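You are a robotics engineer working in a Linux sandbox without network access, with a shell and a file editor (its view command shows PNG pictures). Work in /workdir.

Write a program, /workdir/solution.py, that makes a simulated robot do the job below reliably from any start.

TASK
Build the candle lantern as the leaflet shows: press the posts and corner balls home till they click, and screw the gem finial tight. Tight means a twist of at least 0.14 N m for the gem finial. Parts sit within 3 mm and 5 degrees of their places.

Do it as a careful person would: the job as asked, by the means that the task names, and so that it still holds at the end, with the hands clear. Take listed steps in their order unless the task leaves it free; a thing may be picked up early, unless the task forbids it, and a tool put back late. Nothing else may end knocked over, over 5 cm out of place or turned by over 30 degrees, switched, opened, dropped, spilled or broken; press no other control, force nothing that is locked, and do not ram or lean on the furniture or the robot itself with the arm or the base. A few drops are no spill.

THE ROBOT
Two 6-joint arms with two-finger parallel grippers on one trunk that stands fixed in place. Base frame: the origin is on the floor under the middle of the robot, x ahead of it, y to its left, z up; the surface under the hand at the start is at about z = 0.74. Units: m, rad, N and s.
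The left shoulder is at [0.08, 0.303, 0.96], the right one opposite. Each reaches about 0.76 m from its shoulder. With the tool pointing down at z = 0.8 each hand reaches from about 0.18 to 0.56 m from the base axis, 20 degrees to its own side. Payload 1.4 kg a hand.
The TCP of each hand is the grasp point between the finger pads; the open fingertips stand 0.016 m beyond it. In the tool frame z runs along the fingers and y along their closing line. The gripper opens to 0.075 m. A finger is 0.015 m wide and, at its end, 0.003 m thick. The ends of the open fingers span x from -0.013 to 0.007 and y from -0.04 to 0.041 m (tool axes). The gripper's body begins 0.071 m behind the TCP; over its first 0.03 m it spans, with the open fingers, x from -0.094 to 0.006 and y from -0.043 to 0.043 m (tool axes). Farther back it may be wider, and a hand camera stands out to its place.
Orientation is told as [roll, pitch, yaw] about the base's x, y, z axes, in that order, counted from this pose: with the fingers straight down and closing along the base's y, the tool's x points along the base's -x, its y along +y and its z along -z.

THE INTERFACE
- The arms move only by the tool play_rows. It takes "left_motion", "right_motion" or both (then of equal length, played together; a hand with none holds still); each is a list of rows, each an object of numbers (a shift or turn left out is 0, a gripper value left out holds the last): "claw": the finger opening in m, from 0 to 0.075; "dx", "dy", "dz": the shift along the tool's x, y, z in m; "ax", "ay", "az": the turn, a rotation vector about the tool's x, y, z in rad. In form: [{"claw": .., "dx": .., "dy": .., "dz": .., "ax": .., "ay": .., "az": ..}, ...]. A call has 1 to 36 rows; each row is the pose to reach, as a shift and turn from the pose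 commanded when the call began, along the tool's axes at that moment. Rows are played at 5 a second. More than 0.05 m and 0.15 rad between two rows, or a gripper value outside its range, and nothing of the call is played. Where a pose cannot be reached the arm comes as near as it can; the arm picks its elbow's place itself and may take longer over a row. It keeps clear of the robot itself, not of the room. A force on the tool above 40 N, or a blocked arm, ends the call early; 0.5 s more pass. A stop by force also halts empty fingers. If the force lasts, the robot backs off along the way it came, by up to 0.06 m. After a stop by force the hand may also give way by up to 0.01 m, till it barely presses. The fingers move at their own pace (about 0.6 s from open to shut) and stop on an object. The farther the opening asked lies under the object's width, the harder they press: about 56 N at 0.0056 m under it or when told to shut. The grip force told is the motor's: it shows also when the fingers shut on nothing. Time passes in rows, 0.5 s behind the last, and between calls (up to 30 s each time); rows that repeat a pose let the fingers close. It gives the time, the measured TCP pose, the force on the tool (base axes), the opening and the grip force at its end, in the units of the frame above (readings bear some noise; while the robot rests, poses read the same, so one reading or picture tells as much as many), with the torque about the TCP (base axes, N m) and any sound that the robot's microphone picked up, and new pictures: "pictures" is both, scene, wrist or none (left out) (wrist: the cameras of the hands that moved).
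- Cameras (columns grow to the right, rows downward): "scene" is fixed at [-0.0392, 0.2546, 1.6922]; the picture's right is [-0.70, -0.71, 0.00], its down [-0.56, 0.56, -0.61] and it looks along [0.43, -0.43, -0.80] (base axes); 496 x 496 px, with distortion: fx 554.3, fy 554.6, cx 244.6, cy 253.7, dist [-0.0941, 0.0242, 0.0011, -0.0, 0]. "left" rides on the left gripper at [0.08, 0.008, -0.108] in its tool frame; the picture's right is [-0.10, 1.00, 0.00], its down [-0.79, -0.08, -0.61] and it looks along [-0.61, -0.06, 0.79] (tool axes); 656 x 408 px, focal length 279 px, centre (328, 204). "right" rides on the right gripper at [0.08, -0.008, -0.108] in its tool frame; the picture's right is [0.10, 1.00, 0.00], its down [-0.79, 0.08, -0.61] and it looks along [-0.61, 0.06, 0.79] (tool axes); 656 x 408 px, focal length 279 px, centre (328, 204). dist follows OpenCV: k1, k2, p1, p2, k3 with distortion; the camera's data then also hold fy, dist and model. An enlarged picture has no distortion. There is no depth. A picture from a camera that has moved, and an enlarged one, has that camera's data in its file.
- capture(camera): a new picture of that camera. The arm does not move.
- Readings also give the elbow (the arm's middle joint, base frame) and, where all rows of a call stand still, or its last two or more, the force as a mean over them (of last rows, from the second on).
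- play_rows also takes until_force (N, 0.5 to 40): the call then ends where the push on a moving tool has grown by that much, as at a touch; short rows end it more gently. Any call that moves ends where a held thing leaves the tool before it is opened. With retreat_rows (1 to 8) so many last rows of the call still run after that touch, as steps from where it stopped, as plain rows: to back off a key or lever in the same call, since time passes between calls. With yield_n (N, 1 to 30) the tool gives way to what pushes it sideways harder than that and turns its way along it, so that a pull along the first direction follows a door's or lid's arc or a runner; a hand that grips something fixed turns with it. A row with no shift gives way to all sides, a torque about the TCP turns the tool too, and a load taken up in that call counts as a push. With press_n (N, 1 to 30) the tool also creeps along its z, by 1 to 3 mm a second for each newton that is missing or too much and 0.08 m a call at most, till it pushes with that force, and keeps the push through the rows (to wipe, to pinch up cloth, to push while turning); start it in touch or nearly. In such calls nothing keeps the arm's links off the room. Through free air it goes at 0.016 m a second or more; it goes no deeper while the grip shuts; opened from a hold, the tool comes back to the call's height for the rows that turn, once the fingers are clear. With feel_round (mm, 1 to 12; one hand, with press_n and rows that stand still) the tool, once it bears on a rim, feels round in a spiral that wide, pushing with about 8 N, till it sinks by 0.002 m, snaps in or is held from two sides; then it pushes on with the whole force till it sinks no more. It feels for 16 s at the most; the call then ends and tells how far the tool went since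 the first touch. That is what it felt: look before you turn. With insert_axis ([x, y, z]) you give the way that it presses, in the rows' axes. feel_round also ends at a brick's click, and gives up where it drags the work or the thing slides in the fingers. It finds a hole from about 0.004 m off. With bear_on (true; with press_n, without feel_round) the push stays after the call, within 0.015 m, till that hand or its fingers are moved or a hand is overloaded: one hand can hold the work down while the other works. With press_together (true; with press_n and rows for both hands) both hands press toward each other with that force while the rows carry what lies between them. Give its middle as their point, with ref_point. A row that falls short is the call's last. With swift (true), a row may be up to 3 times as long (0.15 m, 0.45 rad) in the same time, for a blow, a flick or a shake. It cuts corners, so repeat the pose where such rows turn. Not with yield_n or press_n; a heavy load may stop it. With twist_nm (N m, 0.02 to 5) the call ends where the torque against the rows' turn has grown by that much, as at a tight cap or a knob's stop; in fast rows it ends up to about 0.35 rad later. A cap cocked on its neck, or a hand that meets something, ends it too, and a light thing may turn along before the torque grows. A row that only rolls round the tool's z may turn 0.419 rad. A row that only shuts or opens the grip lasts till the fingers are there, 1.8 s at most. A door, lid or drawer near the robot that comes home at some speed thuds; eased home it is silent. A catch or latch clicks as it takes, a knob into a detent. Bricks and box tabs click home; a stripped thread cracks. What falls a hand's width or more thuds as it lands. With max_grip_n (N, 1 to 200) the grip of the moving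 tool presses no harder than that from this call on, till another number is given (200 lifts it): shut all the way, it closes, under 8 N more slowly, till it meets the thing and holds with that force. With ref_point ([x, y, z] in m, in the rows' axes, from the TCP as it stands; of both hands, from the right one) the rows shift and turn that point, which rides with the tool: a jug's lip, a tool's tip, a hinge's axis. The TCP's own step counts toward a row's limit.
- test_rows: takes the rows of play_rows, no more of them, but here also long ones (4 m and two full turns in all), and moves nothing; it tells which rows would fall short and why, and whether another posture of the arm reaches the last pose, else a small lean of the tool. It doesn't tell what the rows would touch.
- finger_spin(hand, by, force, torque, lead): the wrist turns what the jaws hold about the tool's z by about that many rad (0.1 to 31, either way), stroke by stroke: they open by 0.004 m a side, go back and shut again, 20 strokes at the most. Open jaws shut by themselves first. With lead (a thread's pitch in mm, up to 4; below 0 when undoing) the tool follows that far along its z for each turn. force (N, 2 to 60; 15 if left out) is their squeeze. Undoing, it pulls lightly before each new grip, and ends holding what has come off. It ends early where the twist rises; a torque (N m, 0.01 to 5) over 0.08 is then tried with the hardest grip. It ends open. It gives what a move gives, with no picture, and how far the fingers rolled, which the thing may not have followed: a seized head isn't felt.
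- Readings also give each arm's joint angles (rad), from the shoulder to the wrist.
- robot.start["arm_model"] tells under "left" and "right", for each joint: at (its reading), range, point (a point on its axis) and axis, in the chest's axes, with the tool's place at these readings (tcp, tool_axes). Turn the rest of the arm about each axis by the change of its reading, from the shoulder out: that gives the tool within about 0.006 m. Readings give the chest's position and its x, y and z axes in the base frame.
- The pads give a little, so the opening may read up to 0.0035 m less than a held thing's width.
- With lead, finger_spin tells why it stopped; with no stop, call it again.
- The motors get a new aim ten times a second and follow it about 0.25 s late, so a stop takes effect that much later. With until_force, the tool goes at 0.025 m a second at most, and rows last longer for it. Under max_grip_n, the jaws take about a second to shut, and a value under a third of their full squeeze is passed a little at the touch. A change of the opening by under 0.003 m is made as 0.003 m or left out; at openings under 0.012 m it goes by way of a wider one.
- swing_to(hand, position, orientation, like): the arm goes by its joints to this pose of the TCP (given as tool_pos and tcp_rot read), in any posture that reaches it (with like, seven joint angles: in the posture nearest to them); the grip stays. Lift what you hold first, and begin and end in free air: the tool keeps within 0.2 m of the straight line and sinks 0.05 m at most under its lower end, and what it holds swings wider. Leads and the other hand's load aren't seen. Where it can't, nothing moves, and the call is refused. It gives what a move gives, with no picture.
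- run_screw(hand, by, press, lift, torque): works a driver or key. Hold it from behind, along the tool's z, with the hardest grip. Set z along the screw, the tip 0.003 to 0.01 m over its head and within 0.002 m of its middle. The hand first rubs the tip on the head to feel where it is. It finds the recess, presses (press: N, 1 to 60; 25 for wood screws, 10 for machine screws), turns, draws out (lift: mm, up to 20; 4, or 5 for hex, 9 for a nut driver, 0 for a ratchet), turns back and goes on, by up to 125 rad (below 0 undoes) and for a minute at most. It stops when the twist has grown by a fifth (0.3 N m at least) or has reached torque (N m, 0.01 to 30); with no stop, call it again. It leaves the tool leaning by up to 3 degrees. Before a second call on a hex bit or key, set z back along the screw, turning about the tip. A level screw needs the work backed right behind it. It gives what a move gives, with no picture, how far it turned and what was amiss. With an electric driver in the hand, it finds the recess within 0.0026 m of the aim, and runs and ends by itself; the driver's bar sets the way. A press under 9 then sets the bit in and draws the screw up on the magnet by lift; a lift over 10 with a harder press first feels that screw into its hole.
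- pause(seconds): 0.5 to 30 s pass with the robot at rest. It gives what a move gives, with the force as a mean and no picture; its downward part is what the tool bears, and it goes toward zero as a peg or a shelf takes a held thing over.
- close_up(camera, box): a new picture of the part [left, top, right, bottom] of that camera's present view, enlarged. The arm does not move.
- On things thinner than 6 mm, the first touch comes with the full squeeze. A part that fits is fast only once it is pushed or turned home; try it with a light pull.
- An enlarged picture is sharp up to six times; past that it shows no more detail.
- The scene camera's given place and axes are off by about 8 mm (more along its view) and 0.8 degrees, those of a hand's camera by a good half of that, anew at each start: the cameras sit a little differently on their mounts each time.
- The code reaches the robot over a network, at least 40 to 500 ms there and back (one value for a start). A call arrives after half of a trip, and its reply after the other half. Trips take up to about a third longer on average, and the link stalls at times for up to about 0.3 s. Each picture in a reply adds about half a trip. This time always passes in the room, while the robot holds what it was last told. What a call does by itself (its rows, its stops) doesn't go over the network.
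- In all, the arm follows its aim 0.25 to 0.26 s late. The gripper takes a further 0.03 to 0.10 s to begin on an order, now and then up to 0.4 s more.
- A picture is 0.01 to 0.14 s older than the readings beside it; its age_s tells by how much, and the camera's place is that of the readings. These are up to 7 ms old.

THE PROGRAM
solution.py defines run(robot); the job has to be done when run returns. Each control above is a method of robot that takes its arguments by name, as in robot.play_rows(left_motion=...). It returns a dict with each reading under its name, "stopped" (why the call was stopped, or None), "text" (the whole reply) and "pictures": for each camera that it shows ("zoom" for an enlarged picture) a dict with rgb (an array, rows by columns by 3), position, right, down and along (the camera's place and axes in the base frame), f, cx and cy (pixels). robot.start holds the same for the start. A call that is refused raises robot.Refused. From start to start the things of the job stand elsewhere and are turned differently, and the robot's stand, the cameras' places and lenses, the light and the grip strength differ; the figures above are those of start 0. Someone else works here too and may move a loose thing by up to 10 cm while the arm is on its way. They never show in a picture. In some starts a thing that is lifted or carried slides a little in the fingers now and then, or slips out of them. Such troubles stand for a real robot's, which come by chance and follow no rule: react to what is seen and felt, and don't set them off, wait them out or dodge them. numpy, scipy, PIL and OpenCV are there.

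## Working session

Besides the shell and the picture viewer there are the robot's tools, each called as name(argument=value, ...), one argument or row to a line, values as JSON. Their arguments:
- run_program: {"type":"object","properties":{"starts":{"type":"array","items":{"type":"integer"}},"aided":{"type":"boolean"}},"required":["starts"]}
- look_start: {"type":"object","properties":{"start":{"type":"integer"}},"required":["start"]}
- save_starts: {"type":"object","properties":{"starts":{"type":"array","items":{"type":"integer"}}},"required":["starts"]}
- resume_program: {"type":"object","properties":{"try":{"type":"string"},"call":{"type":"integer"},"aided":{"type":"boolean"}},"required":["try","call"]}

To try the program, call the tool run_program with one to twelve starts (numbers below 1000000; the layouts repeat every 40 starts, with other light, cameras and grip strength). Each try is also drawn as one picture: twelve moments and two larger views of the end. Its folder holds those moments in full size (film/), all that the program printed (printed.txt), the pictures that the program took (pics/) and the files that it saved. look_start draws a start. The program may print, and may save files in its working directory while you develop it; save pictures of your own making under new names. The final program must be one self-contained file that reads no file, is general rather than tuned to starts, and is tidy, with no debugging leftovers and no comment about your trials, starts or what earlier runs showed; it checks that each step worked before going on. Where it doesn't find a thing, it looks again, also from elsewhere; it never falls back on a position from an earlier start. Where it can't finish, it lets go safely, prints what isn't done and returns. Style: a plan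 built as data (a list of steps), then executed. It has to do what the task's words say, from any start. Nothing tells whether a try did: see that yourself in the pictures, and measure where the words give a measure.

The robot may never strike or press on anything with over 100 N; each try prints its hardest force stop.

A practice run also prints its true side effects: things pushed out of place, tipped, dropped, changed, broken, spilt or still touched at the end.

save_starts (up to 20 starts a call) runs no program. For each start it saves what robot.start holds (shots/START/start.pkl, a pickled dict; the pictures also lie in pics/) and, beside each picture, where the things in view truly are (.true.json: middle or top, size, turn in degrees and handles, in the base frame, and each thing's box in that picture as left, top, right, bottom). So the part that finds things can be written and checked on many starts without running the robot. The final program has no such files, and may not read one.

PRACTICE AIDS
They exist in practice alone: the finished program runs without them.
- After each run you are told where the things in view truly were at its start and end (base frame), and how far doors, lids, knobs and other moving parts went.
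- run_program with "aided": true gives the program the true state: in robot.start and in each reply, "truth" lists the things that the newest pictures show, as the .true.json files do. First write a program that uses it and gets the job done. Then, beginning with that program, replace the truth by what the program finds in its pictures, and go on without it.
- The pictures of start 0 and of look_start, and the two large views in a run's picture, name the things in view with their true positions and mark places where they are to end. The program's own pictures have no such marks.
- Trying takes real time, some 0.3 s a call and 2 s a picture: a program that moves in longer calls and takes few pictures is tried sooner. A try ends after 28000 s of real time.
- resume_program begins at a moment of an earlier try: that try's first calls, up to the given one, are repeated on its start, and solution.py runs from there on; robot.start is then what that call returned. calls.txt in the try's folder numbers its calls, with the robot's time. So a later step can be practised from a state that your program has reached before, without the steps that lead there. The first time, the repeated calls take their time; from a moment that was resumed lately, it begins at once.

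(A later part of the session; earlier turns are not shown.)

View /workdir/runs/051_start173/film.png

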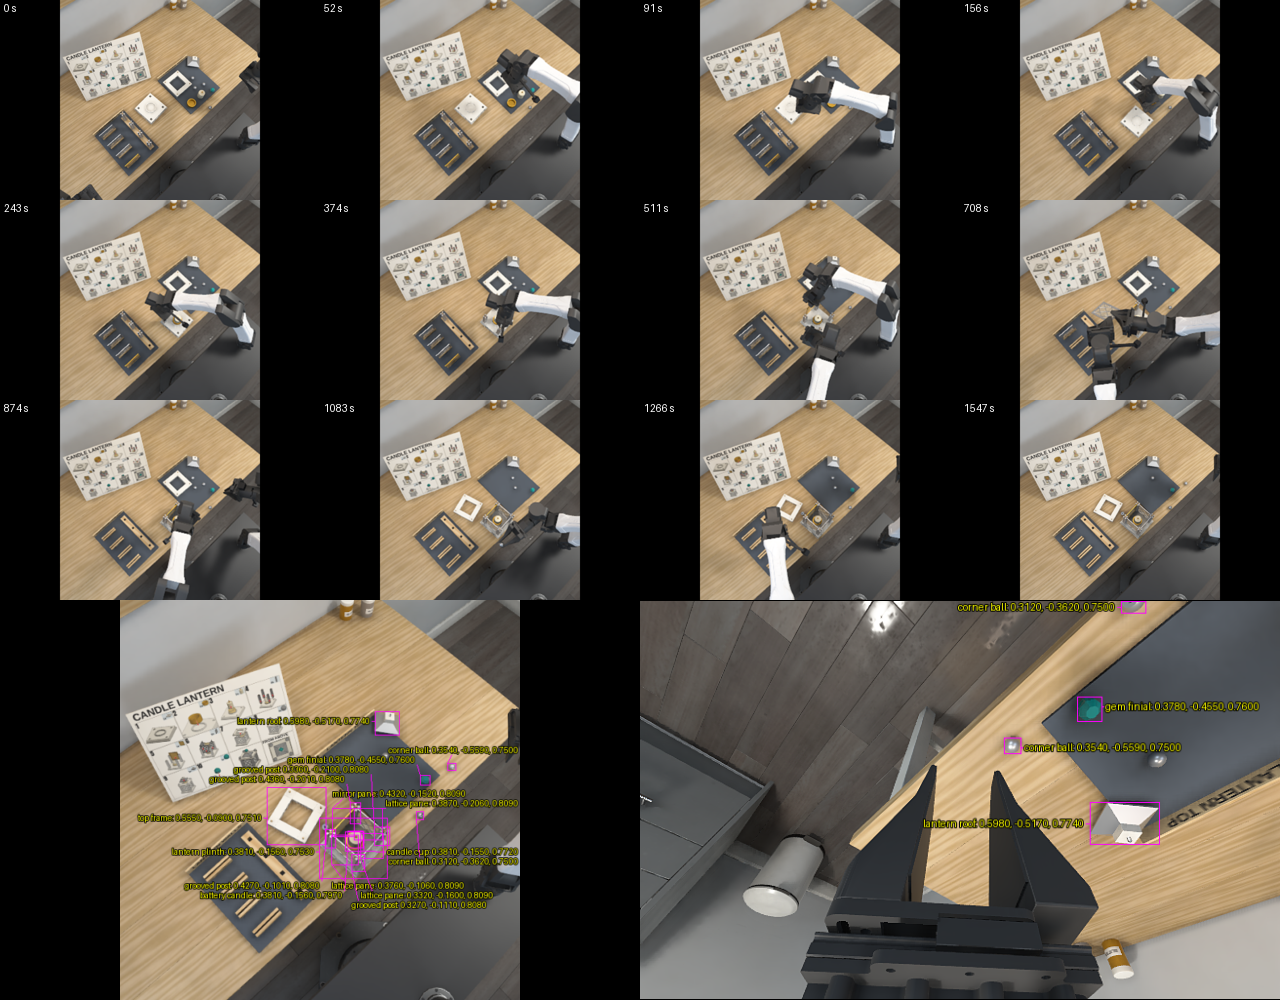

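```bash
cd /workdir; cat dev/lg.sh; W=150 dev/lg.sh 51 173 800 960 'cat' | head -150
```

```text
#!/bin/bash
# lg.sh RUN START [from] [to] [grep -v pattern]
f=/workdir/runs/$(printf %03d $1)_start$2/log.txt; [ -f $f ] || f=$(ls /workdir/runs/$(printf %03d $1)_*/log.txt | head -1)
awk -v a=${3:-0} -v b=${4:-99999} '{if(substr($1,1,1)=="["){n=substr($1,2)+0} if(n>=a&&n<=b)print}' $f | sed -E 's/^\[([0-9]+) [0-9]+ [0-9]+s\]/\1/; s/ +/ /g; s/play_rows/pl/; s/measure/m/' | grep -Ev "${5:-^$}" | cut -c1-${W:-170}
800 m r post 1 True sup 0.55 seen 0.23 surp 0 moved [-0. 0.1 -0. 0. 0. 0. ] z3.7
801 m r pane 3 True sup 0.60 seen 0.27 surp 19 moved [-1.1 1.9 -1.6 0.6 0.1 -0.2] z2.7
802 pl l 4 [16.34 -0.27 17.1 0.8 0.08 0.3 ] F[-0. -1. -1.] T[0.06 0.05 0. ] w2.1 
803 pl l 13 [-4.73 -0.61 -3.77 -0.63 -0.52 0.3 ] F[ 3. -3. -1.] T[ 0.05 0.01 -0.01] w2.1 
804 pl l 13 [ 1.93 -0.69 0.95 0.06 0.16 -0.04] F[-2. 3. -0.] T[-0.08 -0.04 -0.04] w2.1 
804 DOWN [ 0.35 -1.55 1.54 -0.43 -0.68 0.07]
805 m l pane 3 None sup 0.00 seen 0.00 surp -1 moved [-0. -0. -0. -0. 0. -0.] z1.5
806 m l plinth None sup 0.00 seen 0.00 surp -1 moved [ 0. -0. -0. -0. 0. 0.] z1.5
807 m l post 3 True sup 0.66 seen 0.50 surp 2 moved [-0. -1.5 0.6 -0.1 -0.1 -0. ] z1.6
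808 m l post 4 None sup 0.00 seen 0.00 surp -1 moved [ 0. 0. 0. 0. 0. -0.] z2.2
809 m r plinth None sup 0.86 seen 0.10 surp -1 moved [ 0. -0. 0. 0. 0. -0.] z2.8
810 m r post 4 True sup 0.70 seen 0.57 surp 1 moved [ 0.2 -0.2 0.2 0. -0.1 -0. ] z3.5
811 m r post 2 True sup 0.81 seen 0.56 surp 0 moved [-0. -0.1 0.1 -0. -0. -0. ] z3.4
812 m r post 3 True sup 0.65 seen 0.37 surp 0 moved [-0.1 -0. 0. 0. -0. 0. ] z2.8
813 m r post 1 None sup 0.46 seen 0.20 surp -1 moved [ 0. 0. -0. 0. 0. -0.] z3.7
814 m r pane 3 None sup 0.61 seen 0.17 surp -1 moved [ 0. -0. 0. 0. 0. -0.] z3.0
814 IN [ 0.19 0.66 0.55 -0.26 -0.61 0.14]
815 pl l 2 [0. 0. 0. 0. 0. 0.] F[ 2. -3. -0.] T[ 0.03 -0.02 0.01] w9.9 
816 pl l 9 [-21.28 0.06 -66.71 -0.09 -0.45 0.1 ] F[-2. -0. -4.] T[-0.04 -0.07 0.05] w9.9 
817 m l plinth None sup 0.00 seen 0.00 surp -1 moved [ 0. 0. 0. -0. 0. 0.] z2.0
818 m l pane 3 True sup 0.89 seen 0.33 surp 6 moved [-2.5 0.3 -1.5 -0.1 2.4 0.1] z2.2
819 m r plinth None sup 0.87 seen 0.10 surp -1 moved [ 0. 0. -0. 0. 0. 0.] z2.8
820 m r pane 3 True sup 0.69 seen 0.35 surp 18 moved [ 1.2 1. -0. -0.2 -1.5 -0.5] z3.1
820 SEATED [True, True] [ 0.12 0.11 -0.05 -0.45 0.63 0.03]
820 CHECKPOINT top frame
821 pl l 26 [ 496.81 -46.55 -482.04 -41.67 18.2 -131.53] F[ 2. 1. -0.] T[-0.01 0. 0.02] w9.9 
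822 FETCH frame right cost 1.7 tilt 0 [-50.5 -2. 19. ] slant 0
823 pl r 14 [ 33.68 -4.93 276.29 -39.94 44.17 -58.94] F[-6. -0. 0.] T[ 0.05 -0.08 -0.03] w39.9 
824 m r frame True sup 0.93 seen 0.85 surp 3 moved [-0.5 2. 1.1 -0. -0. 0.3] z1.7
825 m r right True sup 0.79 seen 1.00 surp 0 moved [ 0. -0. 0. 0. 0. 0.] z2.6
826 pl r 3 [ 2.04 1.45 15.7 -0.49 0.45 -0.05] F[-1. -0. -0.] T[ 0.03 0.03 -0.02] w39.9 
827 pl r 1 [ 1.42 0.01 -0.06 -0.08 -0.06 0.27] F[ 1. -0. 0.] T[0.04 0.02 0.01] w39.9 
828 m r frame True sup 0.93 seen 0.84 surp 0 moved [ 0.1 -0.5 0.1 -0. -0. -0. ] z1.6
829 m r right True sup 0.79 seen 1.00 surp 0 moved [ 0. -0. 0. 0. 0. 0.] z2.6
830 pl r 3 [ 2.22 0.39 23.28 0.05 -0.1 0.22] F[-1. 0. 2.] T[-0.01 0.06 0. ] w39.9 
831 pl r 1 [-0.02 1.26 -0.01 -0.25 -0.09 0.07] F[-3. 0. 0.] T[ 0.01 -0.04 -0.02] w39.9 
832 pl r 2 [0. 0. 0. 0. 0. 0.] F[2. 2. 1.] T[-0.01 0.1 -0.02] w26.1 
833 pl r 6 [ -1.09 0.02 -34.86 0.18 -0. -0. ] F[ 5. 1. -4.] T[ 0. -0.05 0.02] w26.1 
834 m r frame True sup 0.91 seen 0.67 surp 1 moved [ 0.1 -1. 0.4 -0. -0.1 -0.3] z1.4
835 m r frame True sup 0.91 seen 0.68 surp 0 moved [ 0. -0. 0. 0. -0. -0.] z1.4
835 PLACE costs [0.65 0.73 0.78]
837 pl r 15 [-171.02 168.21 -100.87 -0.04 -0.07 -5.2 ] F[ 2. 2. -0.] T[-0.02 0.08 0.02] w26.1 
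838 m r frame True sup 0.88 seen 0.68 surp 0 moved [-0. 0. -0. 0. 0. 0.] z1.4
839 m r plinth None sup 0.86 seen 0.09 surp -1 moved [ 0. 0. 0. -0. -0. 0.] z2.2
840 m r post 4 True sup 0.71 seen 0.28 surp 1 moved [0.5 0.6 0.1 0. 0. 0.4] z4.5
841 m r post 2 None sup 0.84 seen 0.22 surp -1 moved [ 0. 0. -0. 0. 0. -0.] z4.5
842 m r post 3 None sup 0.00 seen 0.00 surp -1 moved [-0. 0. 0. -0. -0. 0.] z4.1
843 m r post 1 True sup 0.77 seen 0.33 surp 0 moved [-0.4 0.1 -0.4 -0. 0. 0.1] z4.1
843 ALIGN [ 2.82 -2.49 20.43 0.07 -0.18 -0.52] doubt 0.45
844 pl r 4 [-1.5 2.08 14.76 -0.34 -0.03 -0.51] F[-0. -0. 0.] T[0. 0.08 0.01] w26.1 
845 pl r 4 [ 0.98 -0.02 -0.59 -0.61 0.19 -0.09] F[0. 1. 1.] T[-0.05 0.07 -0.01] w26.1 
846 m r frame True sup 0.89 seen 0.67 surp 0 moved [-0. 0. 0. 0. 0. 0.] z1.4
847 m r plinth None sup 0.84 seen 0.07 surp -1 moved [-0. -0. 0. -0. -0. -0.] z2.2
848 m r post 4 True sup 0.69 seen 0.29 surp 2 moved [ 0.2 -0.8 0. -0. 0. -0.4] z4.5
849 m r post 2 True sup 0.88 seen 0.29 surp 0 moved [-0.1 0.2 -0.3 -0. 0. 0. ] z4.5
850 m r post 3 None sup 0.00 seen 0.00 surp -1 moved [-0. 0. 0. 0. 0. 0.] z3.9
851 m r post 1 None sup 0.54 seen 0.20 surp -1 moved [-0. 0. 0. -0. -0. -0.] z3.9
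851 ALIGN [-0.7 0.44 8.64 0.03 0.29 0.28] doubt 0.38
852 pl r 4 [ 1.07 -1.28 17.88 0.2 -0.1 0.26] F[-1. -1. 3.] T[-0.09 0.13 0.04] w26.1 
852 DOWN [-0.25 0.65 0.53 -0.03 -0.08 0.19]
853 m r frame True sup 0.88 seen 0.67 surp 0 moved [-0. 0. 0. 0.1 0. 0. ] z1.4
854 m r plinth None sup 0.80 seen 0.08 surp -1 moved [ 0. -0. 0. 0. 0. -0.] z2.1
855 m r post 4 True sup 0.64 seen 0.25 surp 1 moved [-0.2 -0.2 0.2 0.1 0.1 0.1] z4.4
856 m r post 2 True sup 0.88 seen 0.23 surp 1 moved [ 0.1 -0.4 0.2 0. -0. -0.1] z4.2
857 m r post 3 None sup 0.00 seen 0.00 surp -1 moved [ 0. -0. 0. 0. -0. -0.] z3.6
858 m r post 1 None sup 0.54 seen 0.18 surp -1 moved [ 0. 0. 0. 0. 0. -0.] z3.6
858 IN [ 0.05 0.33 0.57 0.11 -0.04 0.27]
859 pl r 2 [0. 0. 0. 0. 0. 0.] F[0. 0. 1.] T[-0.08 0.05 -0.02] w34.2 
860 pl r 5 [ -1.45 1.27 -39.63 -0.03 0.09 -0.2 ] F[ 0. -0. -2.] T[ 0.03 -0.04 0.01] w34.2 
861 m r plinth None sup 0.77 seen 0.08 surp -1 moved [ 0. -0. 0. -0. -0. -0.] z2.3
862 m r frame True sup 0.90 seen 0.85 surp 0 moved [-0.2 -0.1 0.5 -0. -0. 0.2] z1.6
862 SEATED [True] [-0.14 -0.07 0.36 -0.05 -0.01 0.15]
862 CHECKPOINT far left ball
863 FETCH ball 3 right cost 2.0 tilt 1 [-1.41 1.41 11.5 ] slant 0
864 pl r 25 [296.2 -81.76 96.41 2.78 -3.3 140.22] F[-3. 2. 0.] T[-0.01 0.04 0.03] w34.2 
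865 m r ball 3 True sup 0.82 seen 0.93 surp 0 moved [-0.2 -0.6 0.4 0.3 0.3 -0. ] z4.5
866 m r right True sup 0.81 seen 1.00 surp 0 moved [ 0. -0. -0. -0. -0. 0.] z2.6
867 pl r 3 [-0.16 -2.28 18.44 0.34 0.83 0.5 ] F[0. 1. 1.] T[0.02 0.01 0. ] w34.2 
868 m r ball 3 True sup 0.84 seen 0.93 surp 0 moved [-0.1 -0.2 0.1 0.1 0.1 -0. ] z4.5
869 m r right True sup 0.79 seen 1.00 surp 0 moved [-0. -0. -0. 0. 0. 0.] z2.6
870 pl r 3 [ 0.81 -0.9 23.25 -0. 0.28 -0.25] F[ 3. -1. 1.] T[-0.01 0.09 -0.02] w34.2 
871 pl r 1 [ 1.68 -0.06 -0. -0.06 0.17 -0.27] F[ 2. -1. 1.] T[-0.02 0.06 0.03] w34.2 
872 pl r 1 [-0. 0.07 -1.99 -0.18 -0.11 -0.16] F[ 2. -2. 0.] T[-0.02 0.03 -0.03] w37.2 
873 pl r 1 [-0.81 -0.78 -2.01 0.22 -0.23 0.06] F[-2. 1. 0.] T[-0.02 -0.02 -0.01] w37.2 
874 pl r 2 [0. 0. 0. 0. 0. 0.] F[1. 1. 2.] T[-0.03 0. -0.03] w21.6 
875 pl r 6 [ 0.28 1.59 -35.12 -0. -0.12 -0.12] F[-1. 0. -2.] T[ 0.03 -0.01 -0.03] w21.6 
876 m r ball 3 True sup 0.82 seen 0.69 surp 1 moved [-0. 0. 1.2 -1.4 -1.1 0.1] z4.5
877 m r ball 3 True sup 0.85 seen 0.66 surp 0 moved [-0. 0. 0.1 -0.1 -0.1 -0. ] z4.5
877 PLACE costs [1.33 1.35 1.41]
879 pl r 23 [ 403.84 133.36 -289.8 -74.8 -56.07 -114.05] F[ 1. 0. -2.] T[ 0.02 0.01 -0.06] w21.6 
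880 m r ball 3 True sup 0.85 seen 0.66 surp 0 moved [ 0. -0. -0. 0. 0.1 0. ] z4.5
881 pl l 26 [ 431.89 -367.05 -96.46 76.74 -52.08 140.01] F[-1. 3. -1.] T[ 0.05 0.07 -0.06] w30.0 
882 m l ball 3 True sup 0.64 seen 0.72 surp 4 moved [-1.2 -2.4 -0.2 -4.4 0.7 0.8] z4.5
882 INSPECT [-0.03 -0.03 -1. ]
883 m r ball 3 True sup 0.83 seen 0.69 surp 0 moved [ 0. 0.1 0. -0. 0. 0. ] z4.5
883 PLACE costs [1.67 1.69 1.71]
884 pl l 26 [ 281.81 -130.29 -482.3 -77.79 53.16 -138.91] F[-0. -2. -2.] T[ 0.03 -0.06 0.01] w30.0 
886 pl r 14 [ 223.22 -137.31 58.33 -39.92 60.92 -25.53] F[-2. -3. -1.] T[0.03 0. 0. ] w21.6 
887 m r ball 3 True sup 0.82 seen 0.69 surp 0 moved [-0. 0. -0.1 -0. -0. 0. ] z4.5
888 m r frame True sup 0.91 seen 0.76 surp 1 moved [-0.6 0.6 0.3 0.1 0. 0.1] z1.5
888 ALIGN [ 1.73 0.51 18.66 0.39 -0.39 -0.18] doubt 0.47
889 pl r 3 [ 0.72 1.93 12.37 -0.54 -0.07 -0.1 ] F[0. 0. 1.] T[-0.04 0.06 -0.04] w21.6 
890 m r ball 3 True sup 0.76 seen 0.69 surp 0 moved [-0. 0. -0. -0. -0. 0.] z4.5
891 m r frame True sup 0.90 seen 0.70 surp 0 moved [-0.3 0. 0.2 0. 0. -0. ] z1.5
891 ALIGN [ 0.89 0.17 8.3 0.17 -0.06 0.48] doubt 0.43
892 pl r 4 [ 1.07 1.5 17.03 -0.21 0.03 0.55] F[-4. -3. 0.] T[-0.02 0.03 0.05] w21.6 
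892 DOWN [-0.42 0.17 1.19 0.02 0. 0.16]
893 pl r 13 [-0.56 1.09 -0.36 -0.3 -0.12 -0.12] F[-3. -2. 1.] T[-0.08 -0.03 0.03] w21.6 
893 PUSHED 12 [-0.24 -0.33 1.03 -0.56 -0.34 0.33] False
894 pl r 13 [ 0.39 0.76 1.32 -0.27 0.6 -0.18] F[-2. -1. 2.] T[ 0.02 0.02 -0.05] w21.6 
894 PUSHED 20 [-0.74 0.04 0.36 -1.42 -0.69 0.75] False
895 m r ball 3 True sup 0.88 seen 0.67 surp 0 moved [ 0. -0. 0. 0. 0. -0.] z4.5
896 m r frame True sup 0.90 seen 0.63 surp 2 moved [ 0.1 -1.1 -0.5 0. 0.1 -0.2] z1.4
896 IN [-0.12 0.14 0.53 -1.37 -0.65 0.76]
897 pl r 2 [0. 0. 0. 0. 0. 0.] F[-1. -1. 1.] T[-0.02 -0.07 0.01] w29.7 {'heard': 'snap'}
898 pl r 5 [ -1.25 -2.95 -38.89 0.66 0.98 -0.35] F[-2. -2. -2.] T[ 0.04 -0.02 0. ] w29.7 
899 m r frame True sup 0.91 seen 0.74 surp 1 moved [-1. -0.2 0.5 0. -0. -0.1] z1.6
900 m r ball 3 True sup 0.82 seen 0.93 surp 0 moved [ 0.1 0.5 -0.1 -0. 0. 0. ] z4.5
900 SEATED [True] [ 0.07 0.52 -0.07 0. 0. 0. ]
902 pl r 4 [ -3.43 -0.02 -18.79 -1.14 -0.05 -9.43] F[ 1. 1. -1.] T[ 0.03 -0.03 -0.05] w5.1 
903 m r frame True sup 0.92 seen 0.80 surp 0 moved [-0.1 0. 0.3 0. -0. 0. ] z1.6
904 m r ball 3 True sup 0.81 seen 0.93 surp 0 moved [-0. 0.1 -0.1 -0. 0. 0. ] z4.5
905 pl r 4 [-0.97 -1. 14.16 -0.19 0.06 -0.48] F[ 1. 0. -0.] T[ 0.02 0. -0.06] w5.1 
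906 pl r 3 [ 0.21 -0.02 5.24 -0.23 -0.22 0.09] F[1. 0. 2.] T[-0.03 0.04 0. ] w5.1 
907 pl r 4 [ 0.93 0.83 -0.06 -0.57 -0.33 0.14] F[1. 1. 0.] T[-0.04 0.01 0. ] w5.1 
908 m r frame True sup 0.91 seen 0.79 surp 2 moved [ 0.5 -0.9 -0.3 -0. -0. -0.1] z1.5
909 m r ball 3 True sup 0.75 seen 0.80 surp 0 moved [-0.2 0.1 -0.1 -0. 0. 0. ] z4.5
910 pl r 3 [ 1.49 -0.13 14.29 0.21 0.09 0.37] F[1. 1. 3.] T[-0.04 0.04 0. ] w5.1 
911 pl r 4 [ 0.73 0.73 -0.02 -0.09 0.03 -0.05] F[-0. 1. 1.] T[ 0.02 0.01 -0.04] w5.1 
912 pl r 2 [ 0.36 0.08 5.89 0.09 0.14 -0.06] F[2. 2. 3.] T[0.02 0.03 0. ] w5.1 
913 pl r 13 [-1.04 1.05 -0.81 -0.43 -0.33 0.2 ] F[5. 3. 3.] T[-0.04 0.05 0.05] w5.1 
913 POKED 20 [ 0.27 -0.37 0.97] False
914 pl r 13 [ 0.28 0.56 0.95 -0.51 -0.18 0.18] F[6. 5. 3.] T[-0.03 0.06 -0.06] w5.1 
914 POKED 28 [ 0.58 -0.69 1.17] False
915 pl r 6 [ 0.02 -1.02 -34.39 0.57 0.47 -0.03] F[-0. -0. -1.] T[ 0. -0.04 0.03] w5.1 
916 pl r 2 [0. 0. 0. 0. 0. 0.] F[ 1. 1. -1.] T[-0.01 0. 0. ] w14.1 
916 TROUBLE far left ball : the ball 3 does not click
917 FETCH ball 3 right cost 2.1 tilt 0 [ 1. -1.73 11.5 ] slant 0
918 pl r 31 [ -4.54 -1.93 3.75 0.05 -2.44 204.42] F[-1. 1. 1.] T[0.02 0. 0.05] w36.0 
919 m r ball 3 True sup 0.84 seen 0.93 surp 3 moved [ 1.1 -2.3 0.1 -0.1 -0.1 -0.3] z4.5
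920 m r right True sup 0.83 seen 1.00 surp 0 moved [-0. 0. 0. -0. -0. 0.] z2.6
921 pl r 3 [-3.63 0.27 17.94 0.33 -0.19 0.57] F[1. 0. 3.] T[-0.03 0.11 0.05] w36.0 
922 m r ball 3 True sup 0.84 seen 0.93 surp 1 moved [ 0.3 -0.6 -0.1 -0. -0. -0.1] z4.5
923 m r right True sup 0.82 seen 1.00 surp 0 moved [-0. 0. 0. -0. -0. -0.] z2.6
924 pl r 4 [-1.44 -0.43 24.45 0.25 -0.09 0.03] F[-0. 1. 0.] T[0.02 0.05 0.05] w36.0 
925 pl r 2 [0. 0. 0. 0. 0. 0.] F[-0. 0. 0.] T[-0.03 0.01 0.03] w21.6 
926 pl r 6 [ 0.87 -0.62 -33.93 0.24 -0. 0. ] F[-6. -2. -3.] T[ 0.09 -0.07 0.03] w21.6 
927 m r ball 3 True sup 0.82 seen 0.67 surp 0 moved [ 0.3 -0.7 0.2 1. 0.7 -0.3] z4.5
928 m r ball 3 True sup 0.82 seen 0.69 surp 0 moved [ 0. -0. -0.1 0. 0.1 -0. ] z4.5
928 PLACE costs [1.08 1.12 1.18]
```

```bash
cd /workdir; cat src/g_arm.py; cat dev/hook.py
```

```text
# ---------------------------------------------------------------------------
# An arm: its readings, its true pose as far as it is known, and its motions
# ---------------------------------------------------------------------------

ROW_KEYS = ("dx", "dy", "dz", "ax", "ay", "az")
WIDEST = 75 * MM
LIGHT_GRIP, FULL_GRIP = 10, 200
LINK_MASSES = (1.2, 0.8, 0.45, 0.4, 0.4)
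STIFFNESS = np.array([80, 80, 80, 10, 10, 10])   # of the joints, N m per rad
WOBBLE = 0.0025
# Mean and deviation of the errors between readings and truth.
JOINT_ERRORS = np.vstack([
    [(0, WOBBLE)] * 6,                                                # what the terms below leave over
    [(0, 0.03)] * 6,                                                  # zero offsets
    [(0, 0), (0.004, 0.002), (0.004, 0.002), (0.014, 0.006), (0.014, 0.006), (0, 0)],  # give under weight
    [(0, 0), (0.002, 0.003), (0.002, 0.003), (0.002, 0.003), (0.002, 0.003), (0, 0)],  # play
    [(0, 0.005)] * 12])                                               # eccentricity
FRAME_ERRORS = np.vstack([
    [(0, 0.003)] * 3, [(0, 0.008), (-0.014, 0.008), (0, 0.008)],      # the arm's foot
    [(0, 0.002)] * 3, [(0, 0.001)] * 3])                              # link lengths, hand


class Trouble(Exception):
    """A step did not go as planned."""


def last_short_row(reply):
    """The number of the last row that the arm fell short of, or would; 0 if there is none."""
    rows = re.search(r"(?:fall short|the arm can): rows? ([\d, ]+)", reply["text"])
    return max(map(int, re.findall(r"\d+", rows[1]))) if rows else 0


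class Camera(Body):
    def __init__(self, arm):
        super().__init__(arm.belief, name=arm.name)
        first = arm.robot.start["pictures"][arm.name]
        self.lens, self.level = Lens(first), np.percentile(np.mean(first["rgb"], 2), 75)
        self.mount = inv(read_pose(arm.robot.start, arm.name)) @ self.lens.read_pose
        self.put(arm, self.mount, spread(4 * MM, 0.45 * DEG))

    def covers(self, tools, points, border=30):
        """Whether each point shows beside the fingers, for each tool pose."""
        views = np.linalg.inv(tools @ self.T)
        spots = points @ views[:, :3, :3].transpose(0, 2, 1) + views[:, None, :3, 3]
        across, down, ahead = np.moveaxis(spots, -1, 0)
        return self.lens.shows(spots, border) & (down < np.maximum(-0.16 * ahead, 1.1 * np.abs(across) - 0.3 * ahead))

    def shoot(self, points=None, most=6.0):
        """A picture, enlarged around points of the room if any are given."""
        zoom, robot = 1, self.parent.robot
        if points is not None:
            pixels = self.lens.project(moved(inv(self.pose()), points))
            size = np.array([self.lens.width, self.lens.height])
            low, high = np.clip(pixels.min(0), 0, size), np.clip(pixels.max(0), 0, size)
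            zoom = min(most, (size / (high - low + 16)).min())
        if zoom > 1.1:
            corner = np.clip((low + high - size / zoom) / 2, 0, size - size / zoom)
            data = robot.close_up(camera=self.name, box=np.r_[corner, corner + size / zoom].tolist())["pictures"]["zoom"]
        else:
            data = robot.capture(camera=self.name)["pictures"][self.name]
        picture = Picture(data, self.level)
        self.parent.sense(picture.read_pose @ inv(self.mount))
        return picture


class Arm:
    kind = None

    def __init__(self, robot, belief, name, reply):
        self.robot, self.belief, self.name = robot, belief, name
        self.chain = Chain(robot.start["arm_model"][name], np.array(robot.start["chest position"]))
        errors = np.vstack([JOINT_ERRORS, FRAME_ERRORS])
        self.errors, self.slot = errors[:, 0], belief.add(self, np.diag(errors[:, 1] ** 2))
        self.read = self.rest = read_pose(reply, name)
        self.q, self.known = self.chain.solve(self.read)[0], None
        self.camera = Camera(self)
        self.held, self.clicked = None, False
        self.hear(reply)

    @property
    def shape(self):
        return hand_shape(max(0, round(self.opening / MM * 10)))

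    def truly(self, q):
        """The true tool pose at joint readings q, and its Jacobian by the errors."""
        points, axes, T = self.chain.frames(q)
        centres = np.vstack([(points[1:4] + points[2:5]) / 2, points[4] + np.outer([0.03, 0.09], T[:3, 2])])
        moments = np.cross(centres[None] - points[:, None], -9.81 * UP) * np.array(LINK_MASSES)[:, None]
        load = (np.triu(np.einsum("jki,ji->jk", moments, axes), -1)).sum(1)
        terms = np.hstack([np.diag(t) for t in (np.ones(6), np.ones(6), load, np.tanh(load / 0.1), np.sin(q), np.cos(q))])
        points, axes, T = self.chain.frames(q + terms @ self.errors[:len(JOINT_ERRORS)])
        shifts = np.hstack([unit(points[2:5] - points[1:4]).T, T[:3, :3]])
        frame = np.hstack([carry(pose(self.chain.base), T), np.vstack([shifts, 0 * shifts])])
        joints = np.vstack([np.cross(axes, T[:3, 3] - points).T, axes.T])
        return nudged(T, frame @ self.errors[len(JOINT_ERRORS):]), np.hstack([joints @ terms, frame])

    def pose(self):
        self.known = self.known or self.truly(self.q)
        return self.known[0]

    def jacobian(self):
        self.pose()
        J = self.belief.jacobian()
        J[:, self.slot] = self.known[1]
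        return J

    def absorb(self, step):
        self.errors, self.known = self.errors + step, None

    def joints_for(self, T):
        """The joint readings at which the tool truly is at T, and their room to the limits."""
        read = T
        for _ in range(3):
            q = self.chain.solve(read)[0]
            read = nudged(self.chain.tool(q), gap(T, self.truly(q)[0]))
        return self.chain.solve(read)

    def posture(self):
        """The joint angles that a flawless arm would have with its tool where this one's truly is."""
        return self.chain.solve(self.pose())[0]

    def spheres(self, claw=None):
        """Spheres in the tool frame that cover the hand and its load."""
        spheres = hand_spheres(round((self.opening if claw is None else claw) / MM))
        load = moved(self.held.T, skin(self.held.kind)) if self.held else np.zeros((0, 3))
        return np.vstack([spheres, np.c_[load, np.zeros(len(load))]])

    def obstacle(self, T):
        """For the tool at T: the hand's shape with its load, its pose, and spheres along the arm."""
        joints = self.chain.frames(self.chain.solve(T)[0])[0]
        limbs = np.vstack([np.linspace(a, b, 7) for a, b in zip(joints[1:4], joints[2:5])])
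        hull = Shape().add(hand_hull(round(self.opening / MM)), np.eye(4))
        return hull.add(self.held.shape, self.held.T) if self.held else hull, T, limbs

    def sense(self, read):
        q = self.chain.solve(read)[0]
        way = np.linalg.norm(q - self.q)
        keep = math.exp(-way / 0.35 - 0.08 * min(1, way / 0.01))
        wobble = slice(self.slot.start, self.slot.start + 6)
        self.belief.restate(wobble, keep * np.eye(len(self.belief.cov))[wobble], np.eye(6) * (1 - keep ** 2) * WOBBLE ** 2)
        self.errors[:6] *= keep
        self.read, self.q, self.known = read, q, None

    def hear(self, reply):
        self.sense(read_pose(reply, self.name))
        self.opening, self.reply = reply[self.name + "_opening"], reply
        self.force = np.array(reply[self.name + "_force"])
        self.clicked |= bool(re.search("snap|click", str(reply.get("heard"))))
        return reply

    def rows(self, reads, claw=None):
        rows, vector = [], np.zeros(3)
        for read in reads:
            step = inv(self.rest) @ read
            short = turn_of(step[:3, :3])
            vector = min(short, short - 2 * math.pi * unit(short), key=lambda way: np.linalg.norm(way - vector))
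            rows.append(dict(zip(ROW_KEYS, np.r_[step[:3, 3], vector].tolist())))
            if claw is not None:
                rows[-1]["claw"] = float(np.clip(claw, 0, WIDEST))
        return rows

    def play(self, reads, claw=None, touching=False, **options):
        """Plays poses, given as they would be read, until a call is stopped or falls short. Rows count from rest, the pose
        that the arm takes when nothing holds it back; so in free air each call makes up for the error of the one before."""
        reads = [T for start, end in itertools.pairwise([self.rest, *reads]) for T in between(start, end, 0.045, 0.14)]
        for first in range(0, len(reads), 36):
            batch = reads[first:first + 36]
            reply = self.hear(self.robot.play_rows(**{self.name + "_motion": self.rows(batch, claw)}, **options))
            short = last_short_row(reply)
            aimed = [self.rest, *batch][max(short - 2, 0) if short else -1]
            self.rest = aimed if touching and not reply["stopped"] else self.read
            if short and touching: log("REST", gap(self.rest, self.read) / U)  #dev
            if reply["stopped"] or short:
                return reply["stopped"]

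    def reaches(self, poses):
        """Whether the robot agrees to take the tool to these poses, as far as its own body goes."""
        joints = [self.joints_for(T)[0] for T in poses]
        way = np.linspace(self.q, joints[0], 3 + int(np.abs(joints[0] - self.q).max() / 0.35))[1:-1]
        rows = self.rows(self.chain.tool(np.vstack([way, joints])))
        return last_short_row(self.robot.test_rows(**{self.name + "_motion": rows})) <= len(way)

    def swing(self, corners, claw=None, pace=1.0):
        """Goes through joint postures, easing in and out."""
        corners = np.vstack([self.q, corners])
        fine = np.vstack([np.linspace(a, b, 40) for a, b in zip(corners, corners[1:])])
        reads = self.chain.tool(fine)
        shifts = np.linalg.norm(np.diff(reads[:, :3, 3], axis=0), axis=1) / 0.036
        turns = Rotation.from_matrix(reads[1:, :3, :3] @ reads[:-1, :3, :3].transpose(0, 2, 1)).magnitude() / 0.125
        way = np.r_[0, np.cumsum(np.maximum(shifts, turns) / pace)]
        speeds = np.r_[0.5, np.ones(max(0, math.ceil(way[-1] - 1.25))), 0.5, 0.25]
        marks = np.cumsum(speeds) / speeds.sum() * way[-1]
        return self.play(self.chain.tool(np.array([np.interp(marks, way, joint) for joint in fine.T]).T), claw)

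    def glide(self, T, stride=12 * MM, via=(), touching=False):
        """Takes the tool in straight lines to where it truly is at T."""
        way = [on for start, end in itertools.pairwise([self.pose(), *via, T]) for on in between(start, end, stride, 0.1)]
        return self.play(self.chain.tool(np.array([self.joints_for(on)[0] for on in way])), touching=touching)

    def grip(self, claw, force=FULL_GRIP):
        return self.play([self.rest] * 2, claw, touching=True, max_grip_n=force)

    def bearing(self, q, force, point):
        """The pose to command so that the tool, kept at posture q, pushes straight down at one of its own points."""
        tool = self.chain.tool(q)
        lever = carry(tool, tool @ pose(point))[:3] @ self.chain.jacobian(q)
        return self.chain.tool(q - force * lever[2] / STIFFNESS)

    def give(self, point):
        """How far one of the tool's own points yields upwards, in m per N."""
        return moved(self.read, point)[2] - moved(self.bearing(self.q, 1.0, point), point)[2]

    def press(self, force, point):
        """Pushes straight down and eases off again."""
        shares = np.r_[np.linspace(0.15, 1, 7), 1, 1, 0.7, 0.4, 0.15, 0.05]
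        self.play([self.bearing(self.q, force * share, point) for share in shares], touching=True)
        if last_short_row(self.reply):
            self.play([self.read], touching=True)

    def swivel(self, angle, stride, force, point, twist):
        """Turns about the vertical through one of the tool's own points while pushing down on it. Tells whether the
        twist was reached, and how far the tool turned."""
        start, count = self.pose(), math.ceil(abs(angle) / stride)
        tools = [swivelled(angle * (k + 1) / count, moved(start, point)) @ start for k in range(count)]
        stopped = self.play([self.bearing(self.joints_for(T)[0], force, point) for T in tools], touching=True, twist_nm=twist)
        turned = angle / 2 + yaw_of(yawed(-angle / 2) @ self.pose() @ inv(start))
        if not stopped:
            self.play([self.read])
        return "torque" in (stopped or ""), turned

# ======================= development hook =======================
import pickle,time,io,sys,os,traceback
np.set_printoptions(suppress=True,linewidth=200,precision=2)
U=np.array([MM]*3+[DEG]*3)
LOG=open('log.txt','w');STATE=dict(n=0,pic=0,t=0);T00=time.process_time()
import resource
def log(*a):
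    m=resource.getrusage(resource.RUSAGE_SELF).ru_maxrss/1e3
    if m>STATE.get('mem',0)+15:STATE['mem']=m;a=a+('MEM %.0f'%m,)
    print('[%d %.0f %.0fs]'%(STATE['n'],STATE['t'],time.process_time()-T00),*a,file=LOG,flush=True)
def brief(r):
    o=[]
    for h in('left','right'):
        if STATE.get('hand')in(h,'both') and h+'_force' in r:o.append('F%s T%s w%.1f'%(np.round(r[h+'_force'],0),np.round(r[h+'_torque'],2),r[h+'_opening']*1e3))
    ex={k:v for k,v in r.items() if not k.startswith(('left','right','chest')) and k not in('text','t','pictures','truth') and v}
    return ' '.join(o)+' '+(str(ex) if ex else '')
class Cap(BaseException):pass
class Spy:
    def __init__(s,r):s.r=r;s.start=r.start;s.Refused=r.Refused
    def __getattr__(s,n):
        f=getattr(s.r,n)
        def g(**k):
            if STATE['n']>STATE.get('cap',2600):raise Cap()
            STATE['n']+=1;r=f(**k);STATE['t']=r.get('t',STATE['t']);STATE['hand']=k.get('hand') or ('left' if 'left_motion' in k else 'right')
            if r.get('truth'):STATE['truth']=r['truth']
            if n=='test_rows':
                if 'every row is in reach' not in r['text']:log('test_rows',r['text'][:260].replace('\n',' '))
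            elif n not in('capture','close_up'):
                rows=k.get('left_motion')or k.get('right_motion')or[]
                log(n,STATE['hand'][0],len(rows),np.array([rows[-1].get(x,0) for x in ROW_KEYS])/U if rows else'',{a:b for a,b in k.items() if'motion'not in a and b!=200}or'',brief(r))
                if 'out of reach' in r['text']:log('   SHORT',[l for l in r['text'].split('\n') if 'out of reach' in l][0][:220])
                if r.get('stopped'):log('   TEXT',' | '.join(l for l in r['text'].split('\n') if not l.startswith(('left','right','chest','t:')))[:500])
            return r
        return g
def overlay(S,camera,pic,body,fit,tag):
    if not SAVE:return
    im=(255*(pic.rgb[:,:,::-1]/255.)**.85).astype(np.uint8)
    if fit.T is not None:
        o=Outline(pic,camera,body.shape,fit.T,STATE['screens'],1200)
        for u in o.pixels:cv2.circle(im,tuple(np.int32(u*16)),9,(0,0,255),-1,cv2.LINE_AA,4)
    cv2.putText(im,tag,(4,400),0,.55,(0,255,0),2)
    os.makedirs('o',exist_ok=True);cv2.imwrite('o/%04d_%s.jpg'%(STATE['n'],getattr(body,'name','').replace(' ','')),im,[cv2.IMWRITE_JPEG_QUALITY,85])
SAVE=True
def wrap(cls,name):
    f=getattr(cls,name)
    def d(g):setattr(cls,name,lambda *a,**k:g(f,*a,**k));return g
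    return d
@wrap(Station,'screens')
def _(f,*a,**k):STATE['screens']=f(*a,**k);return STATE['screens']
@wrap(Station,'measure')
def _(f,S,camera,pictures,body,*a,**k):
    C=camera.pose();before=inv(C)@body.pose();r=f(S,camera,pictures,body,*a,**k);fit=S.fit
    d=gap(C@inv(camera.pose())@body.pose(),C@before)/U
    log('  measure',camera.name[0],body.name,r,'sup %.2f seen %.2f surp %.0f'%(fit.support,fit.seen,getattr(fit,'surprise',-1)),'moved',np.round(d,1),'z%.1f'%(pictures.f/279))
    if r is not None:overlay(S,C,pictures,body,fit,'%d %s %.2f'%(STATE['n'],body.name,fit.support))
    return r
@wrap(Station,'examine')
def _(f,S,camera,wide,body,guess):
    fit,T,pic=f(S,camera,wide,body,guess)
    log('  examine',body.name,'sup %.2f seen %.2f col %.2f'%(fit.support,fit.seen,fit.colour),np.round(moved(fit.T,body.kind.middle),3),'tilt %.0f/%.0f'%(tilt_of(fit.T)/DEG,tilt_of(T)/DEG))
    overlay(S,camera.pose(),S.picture,body,fit,'%d ?%s %.2f c%.2f'%(STATE['n'],body.name,fit.support,fit.colour))
    return fit,T,pic
KINDS={n:v for n,v in globals().items() if isinstance(v,Kind)}
def report(S):
    for b in S.located():
        T=b.pose();log('   ',b.name,getattr(b.parent,'name','room'),np.round(moved(T,b.kind.middle)*1e3,1),'yaw %.0f tilt %.0f'%(yaw_of(T)/DEG,tilt_of(T)/DEG))
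def checkpoint(S,tag):
    class P(pickle.Pickler):
        def persistent_id(s,o):
            if isinstance(o,Spy):return'robot'
            if isinstance(o,Kind):return[n for n,v in KINDS.items() if v is o][0]
            if isinstance(o,type) and globals().get(o.__name__)is o and o.__module__==Station.__module__:return o.__name__
    keep={k:S.__dict__.pop(k) for k in('fit','picture') if k in S.__dict__}
    with open('ck%04d.pkl'%STATE['n'],'wb') as f:P(f).dump((S,STATE['n']))
    S.__dict__.update(keep);log('CHECKPOINT',tag)
def restore(robot,path):
    class Un(pickle.Unpickler):
        def persistent_load(s,i):return robot if i=='robot' else globals()[i]
    S,STATE['n']=Un(open(path,'rb')).load();return S
```

```bash
cd /workdir; for f in runs/0{42,43,46,47,48,50,51}_start*/log.txt; do n=$(grep -c "heard" $f); p=$(grep -c POKED $f); c=$(grep -c "does not click" $f); echo -n "$(echo $f | cut -d/ -f2 | sed 's/_start/:/') h$n p$p c$c | "; done; echo; grep -h "heard" runs/0{42,43,46,47,48,50,51}_start*/log.txt | sed -E 's/^\[[^]]*\] //' | awk '{k=$1" "$3; m=$0; sub(/.*heard/,"",m); print k, m}' | cut -c1-80 | sort | uniq -c | sort -rn | head -30; grep "does not click" runs/0[345]*_start*/log.txt | cut -c1-150
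```

```text
042:81 h8 p1 c0 | 042:83 h8 p3 c0 | 042:84 h8 p1 c0 | 042:85 h8 p1 c0 | 042:86 h8 p0 c0 | 042:87 h8 p0 c0 | 042:88 h8 p5 c0 | 042:89 h8 p1 c0 | 042:90 h8 p0 c0 | 042:91 h8 p0 c0 | 043:100 h8 p1 c0 | 043:101 h8 p1 c0 | 043:92 h4 p0 c0 | 043:93 h8 p3 c0 | 043:94 h8 p2 c0 | 043:95 h8 p0 c0 | 043:96 h8 p1 c0 | 043:97 h8 p2 c0 | 043:98 h8 p3 c0 | 043:99 h8 p1 c0 | 046:120 h8 p0 c0 | 046:121 h8 p1 c0 | 046:122 h8 p2 c0 | 046:123 h8 p1 c0 | 046:124 h8 p1 c0 | 046:125 h8 p1 c0 | 046:126 h8 p4 c0 | 046:127 h8 p0 c0 | 046:128 h8 p5 c0 | 046:129 h8 p1 c0 | 047:123 h8 p3 c0 | 047:125 h8 p0 c0 | 047:127 h8 p0 c0 | 047:130 h9 p0 c0 | 047:131 h8 p0 c0 | 047:132 h8 p3 c0 | 047:133 h8 p3 c0 | 047:134 h8 p2 c0 | 047:135 h8 p0 c0 | 047:136 h8 p1 c0 | 048:133 h7 p1 c0 | 048:137 h8 p1 c0 | 048:138 h8 p3 c0 | 048:139 h8 p3 c0 | 048:140 h8 p1 c0 | 048:141 h8 p1 c0 | 048:142 h8 p3 c0 | 048:143 h8 p0 c0 | 048:144 h8 p2 c0 | 048:145 h8 p6 c0 | 050:146 h8 p2 c0 | 050:147 h8 p1 c0 | 050:148 h8 p3 c0 | 050:149 h8 p2 c0 | 050:160 h8 p2 c0 | 050:161 h8 p1 c0 | 050:162 h8 p2 c0 | 050:163 h8 p3 c0 | 050:164 h8 p1 c0 | 050:165 h8 p0 c0 | 051:166 h8 p2 c0 | 051:167 h8 p0 c0 | 051:168 h8 p6 c0 | 051:169 h8 p0 c0 | 051:170 h8 p0 c0 | 051:171 h8 p0 c0 | 051:172 h8 p0 c0 | 051:173 h6 p4 c1 | 051:174 h8 p4 c0 | 051:175 h8 p0 c0 | 
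    533 play_rows 13 ': 'snap'}
      8 play_rows 3 ': 'snap'}
      7 play_rows 2 ': 'snap'}
      1 play_rows 3 ': 'thud', 'stops so far': '1, the hardest at 40 N', 'stopped in row
      1 play_rows 3 ': 'snap', 'stops so far': '1, the hardest at 40 N'}
      1 play_rows 21 ': 'pop'}
      1 play_rows 13 ': 'snap', 'stops so far': '1, the hardest at 40 N', 'stopped in ro
      1 TEXT thud : thud | stops so far: 1, the hardest at 40 N | stopped in row 3 (righ
      1 TEXT snap : snap | stops so far: 1, the hardest at 40 N | stopped in row 6 (righ
runs/051_start173/log.txt:[916 995 191s] TROUBLE far left ball : the ball 3 does not click
```

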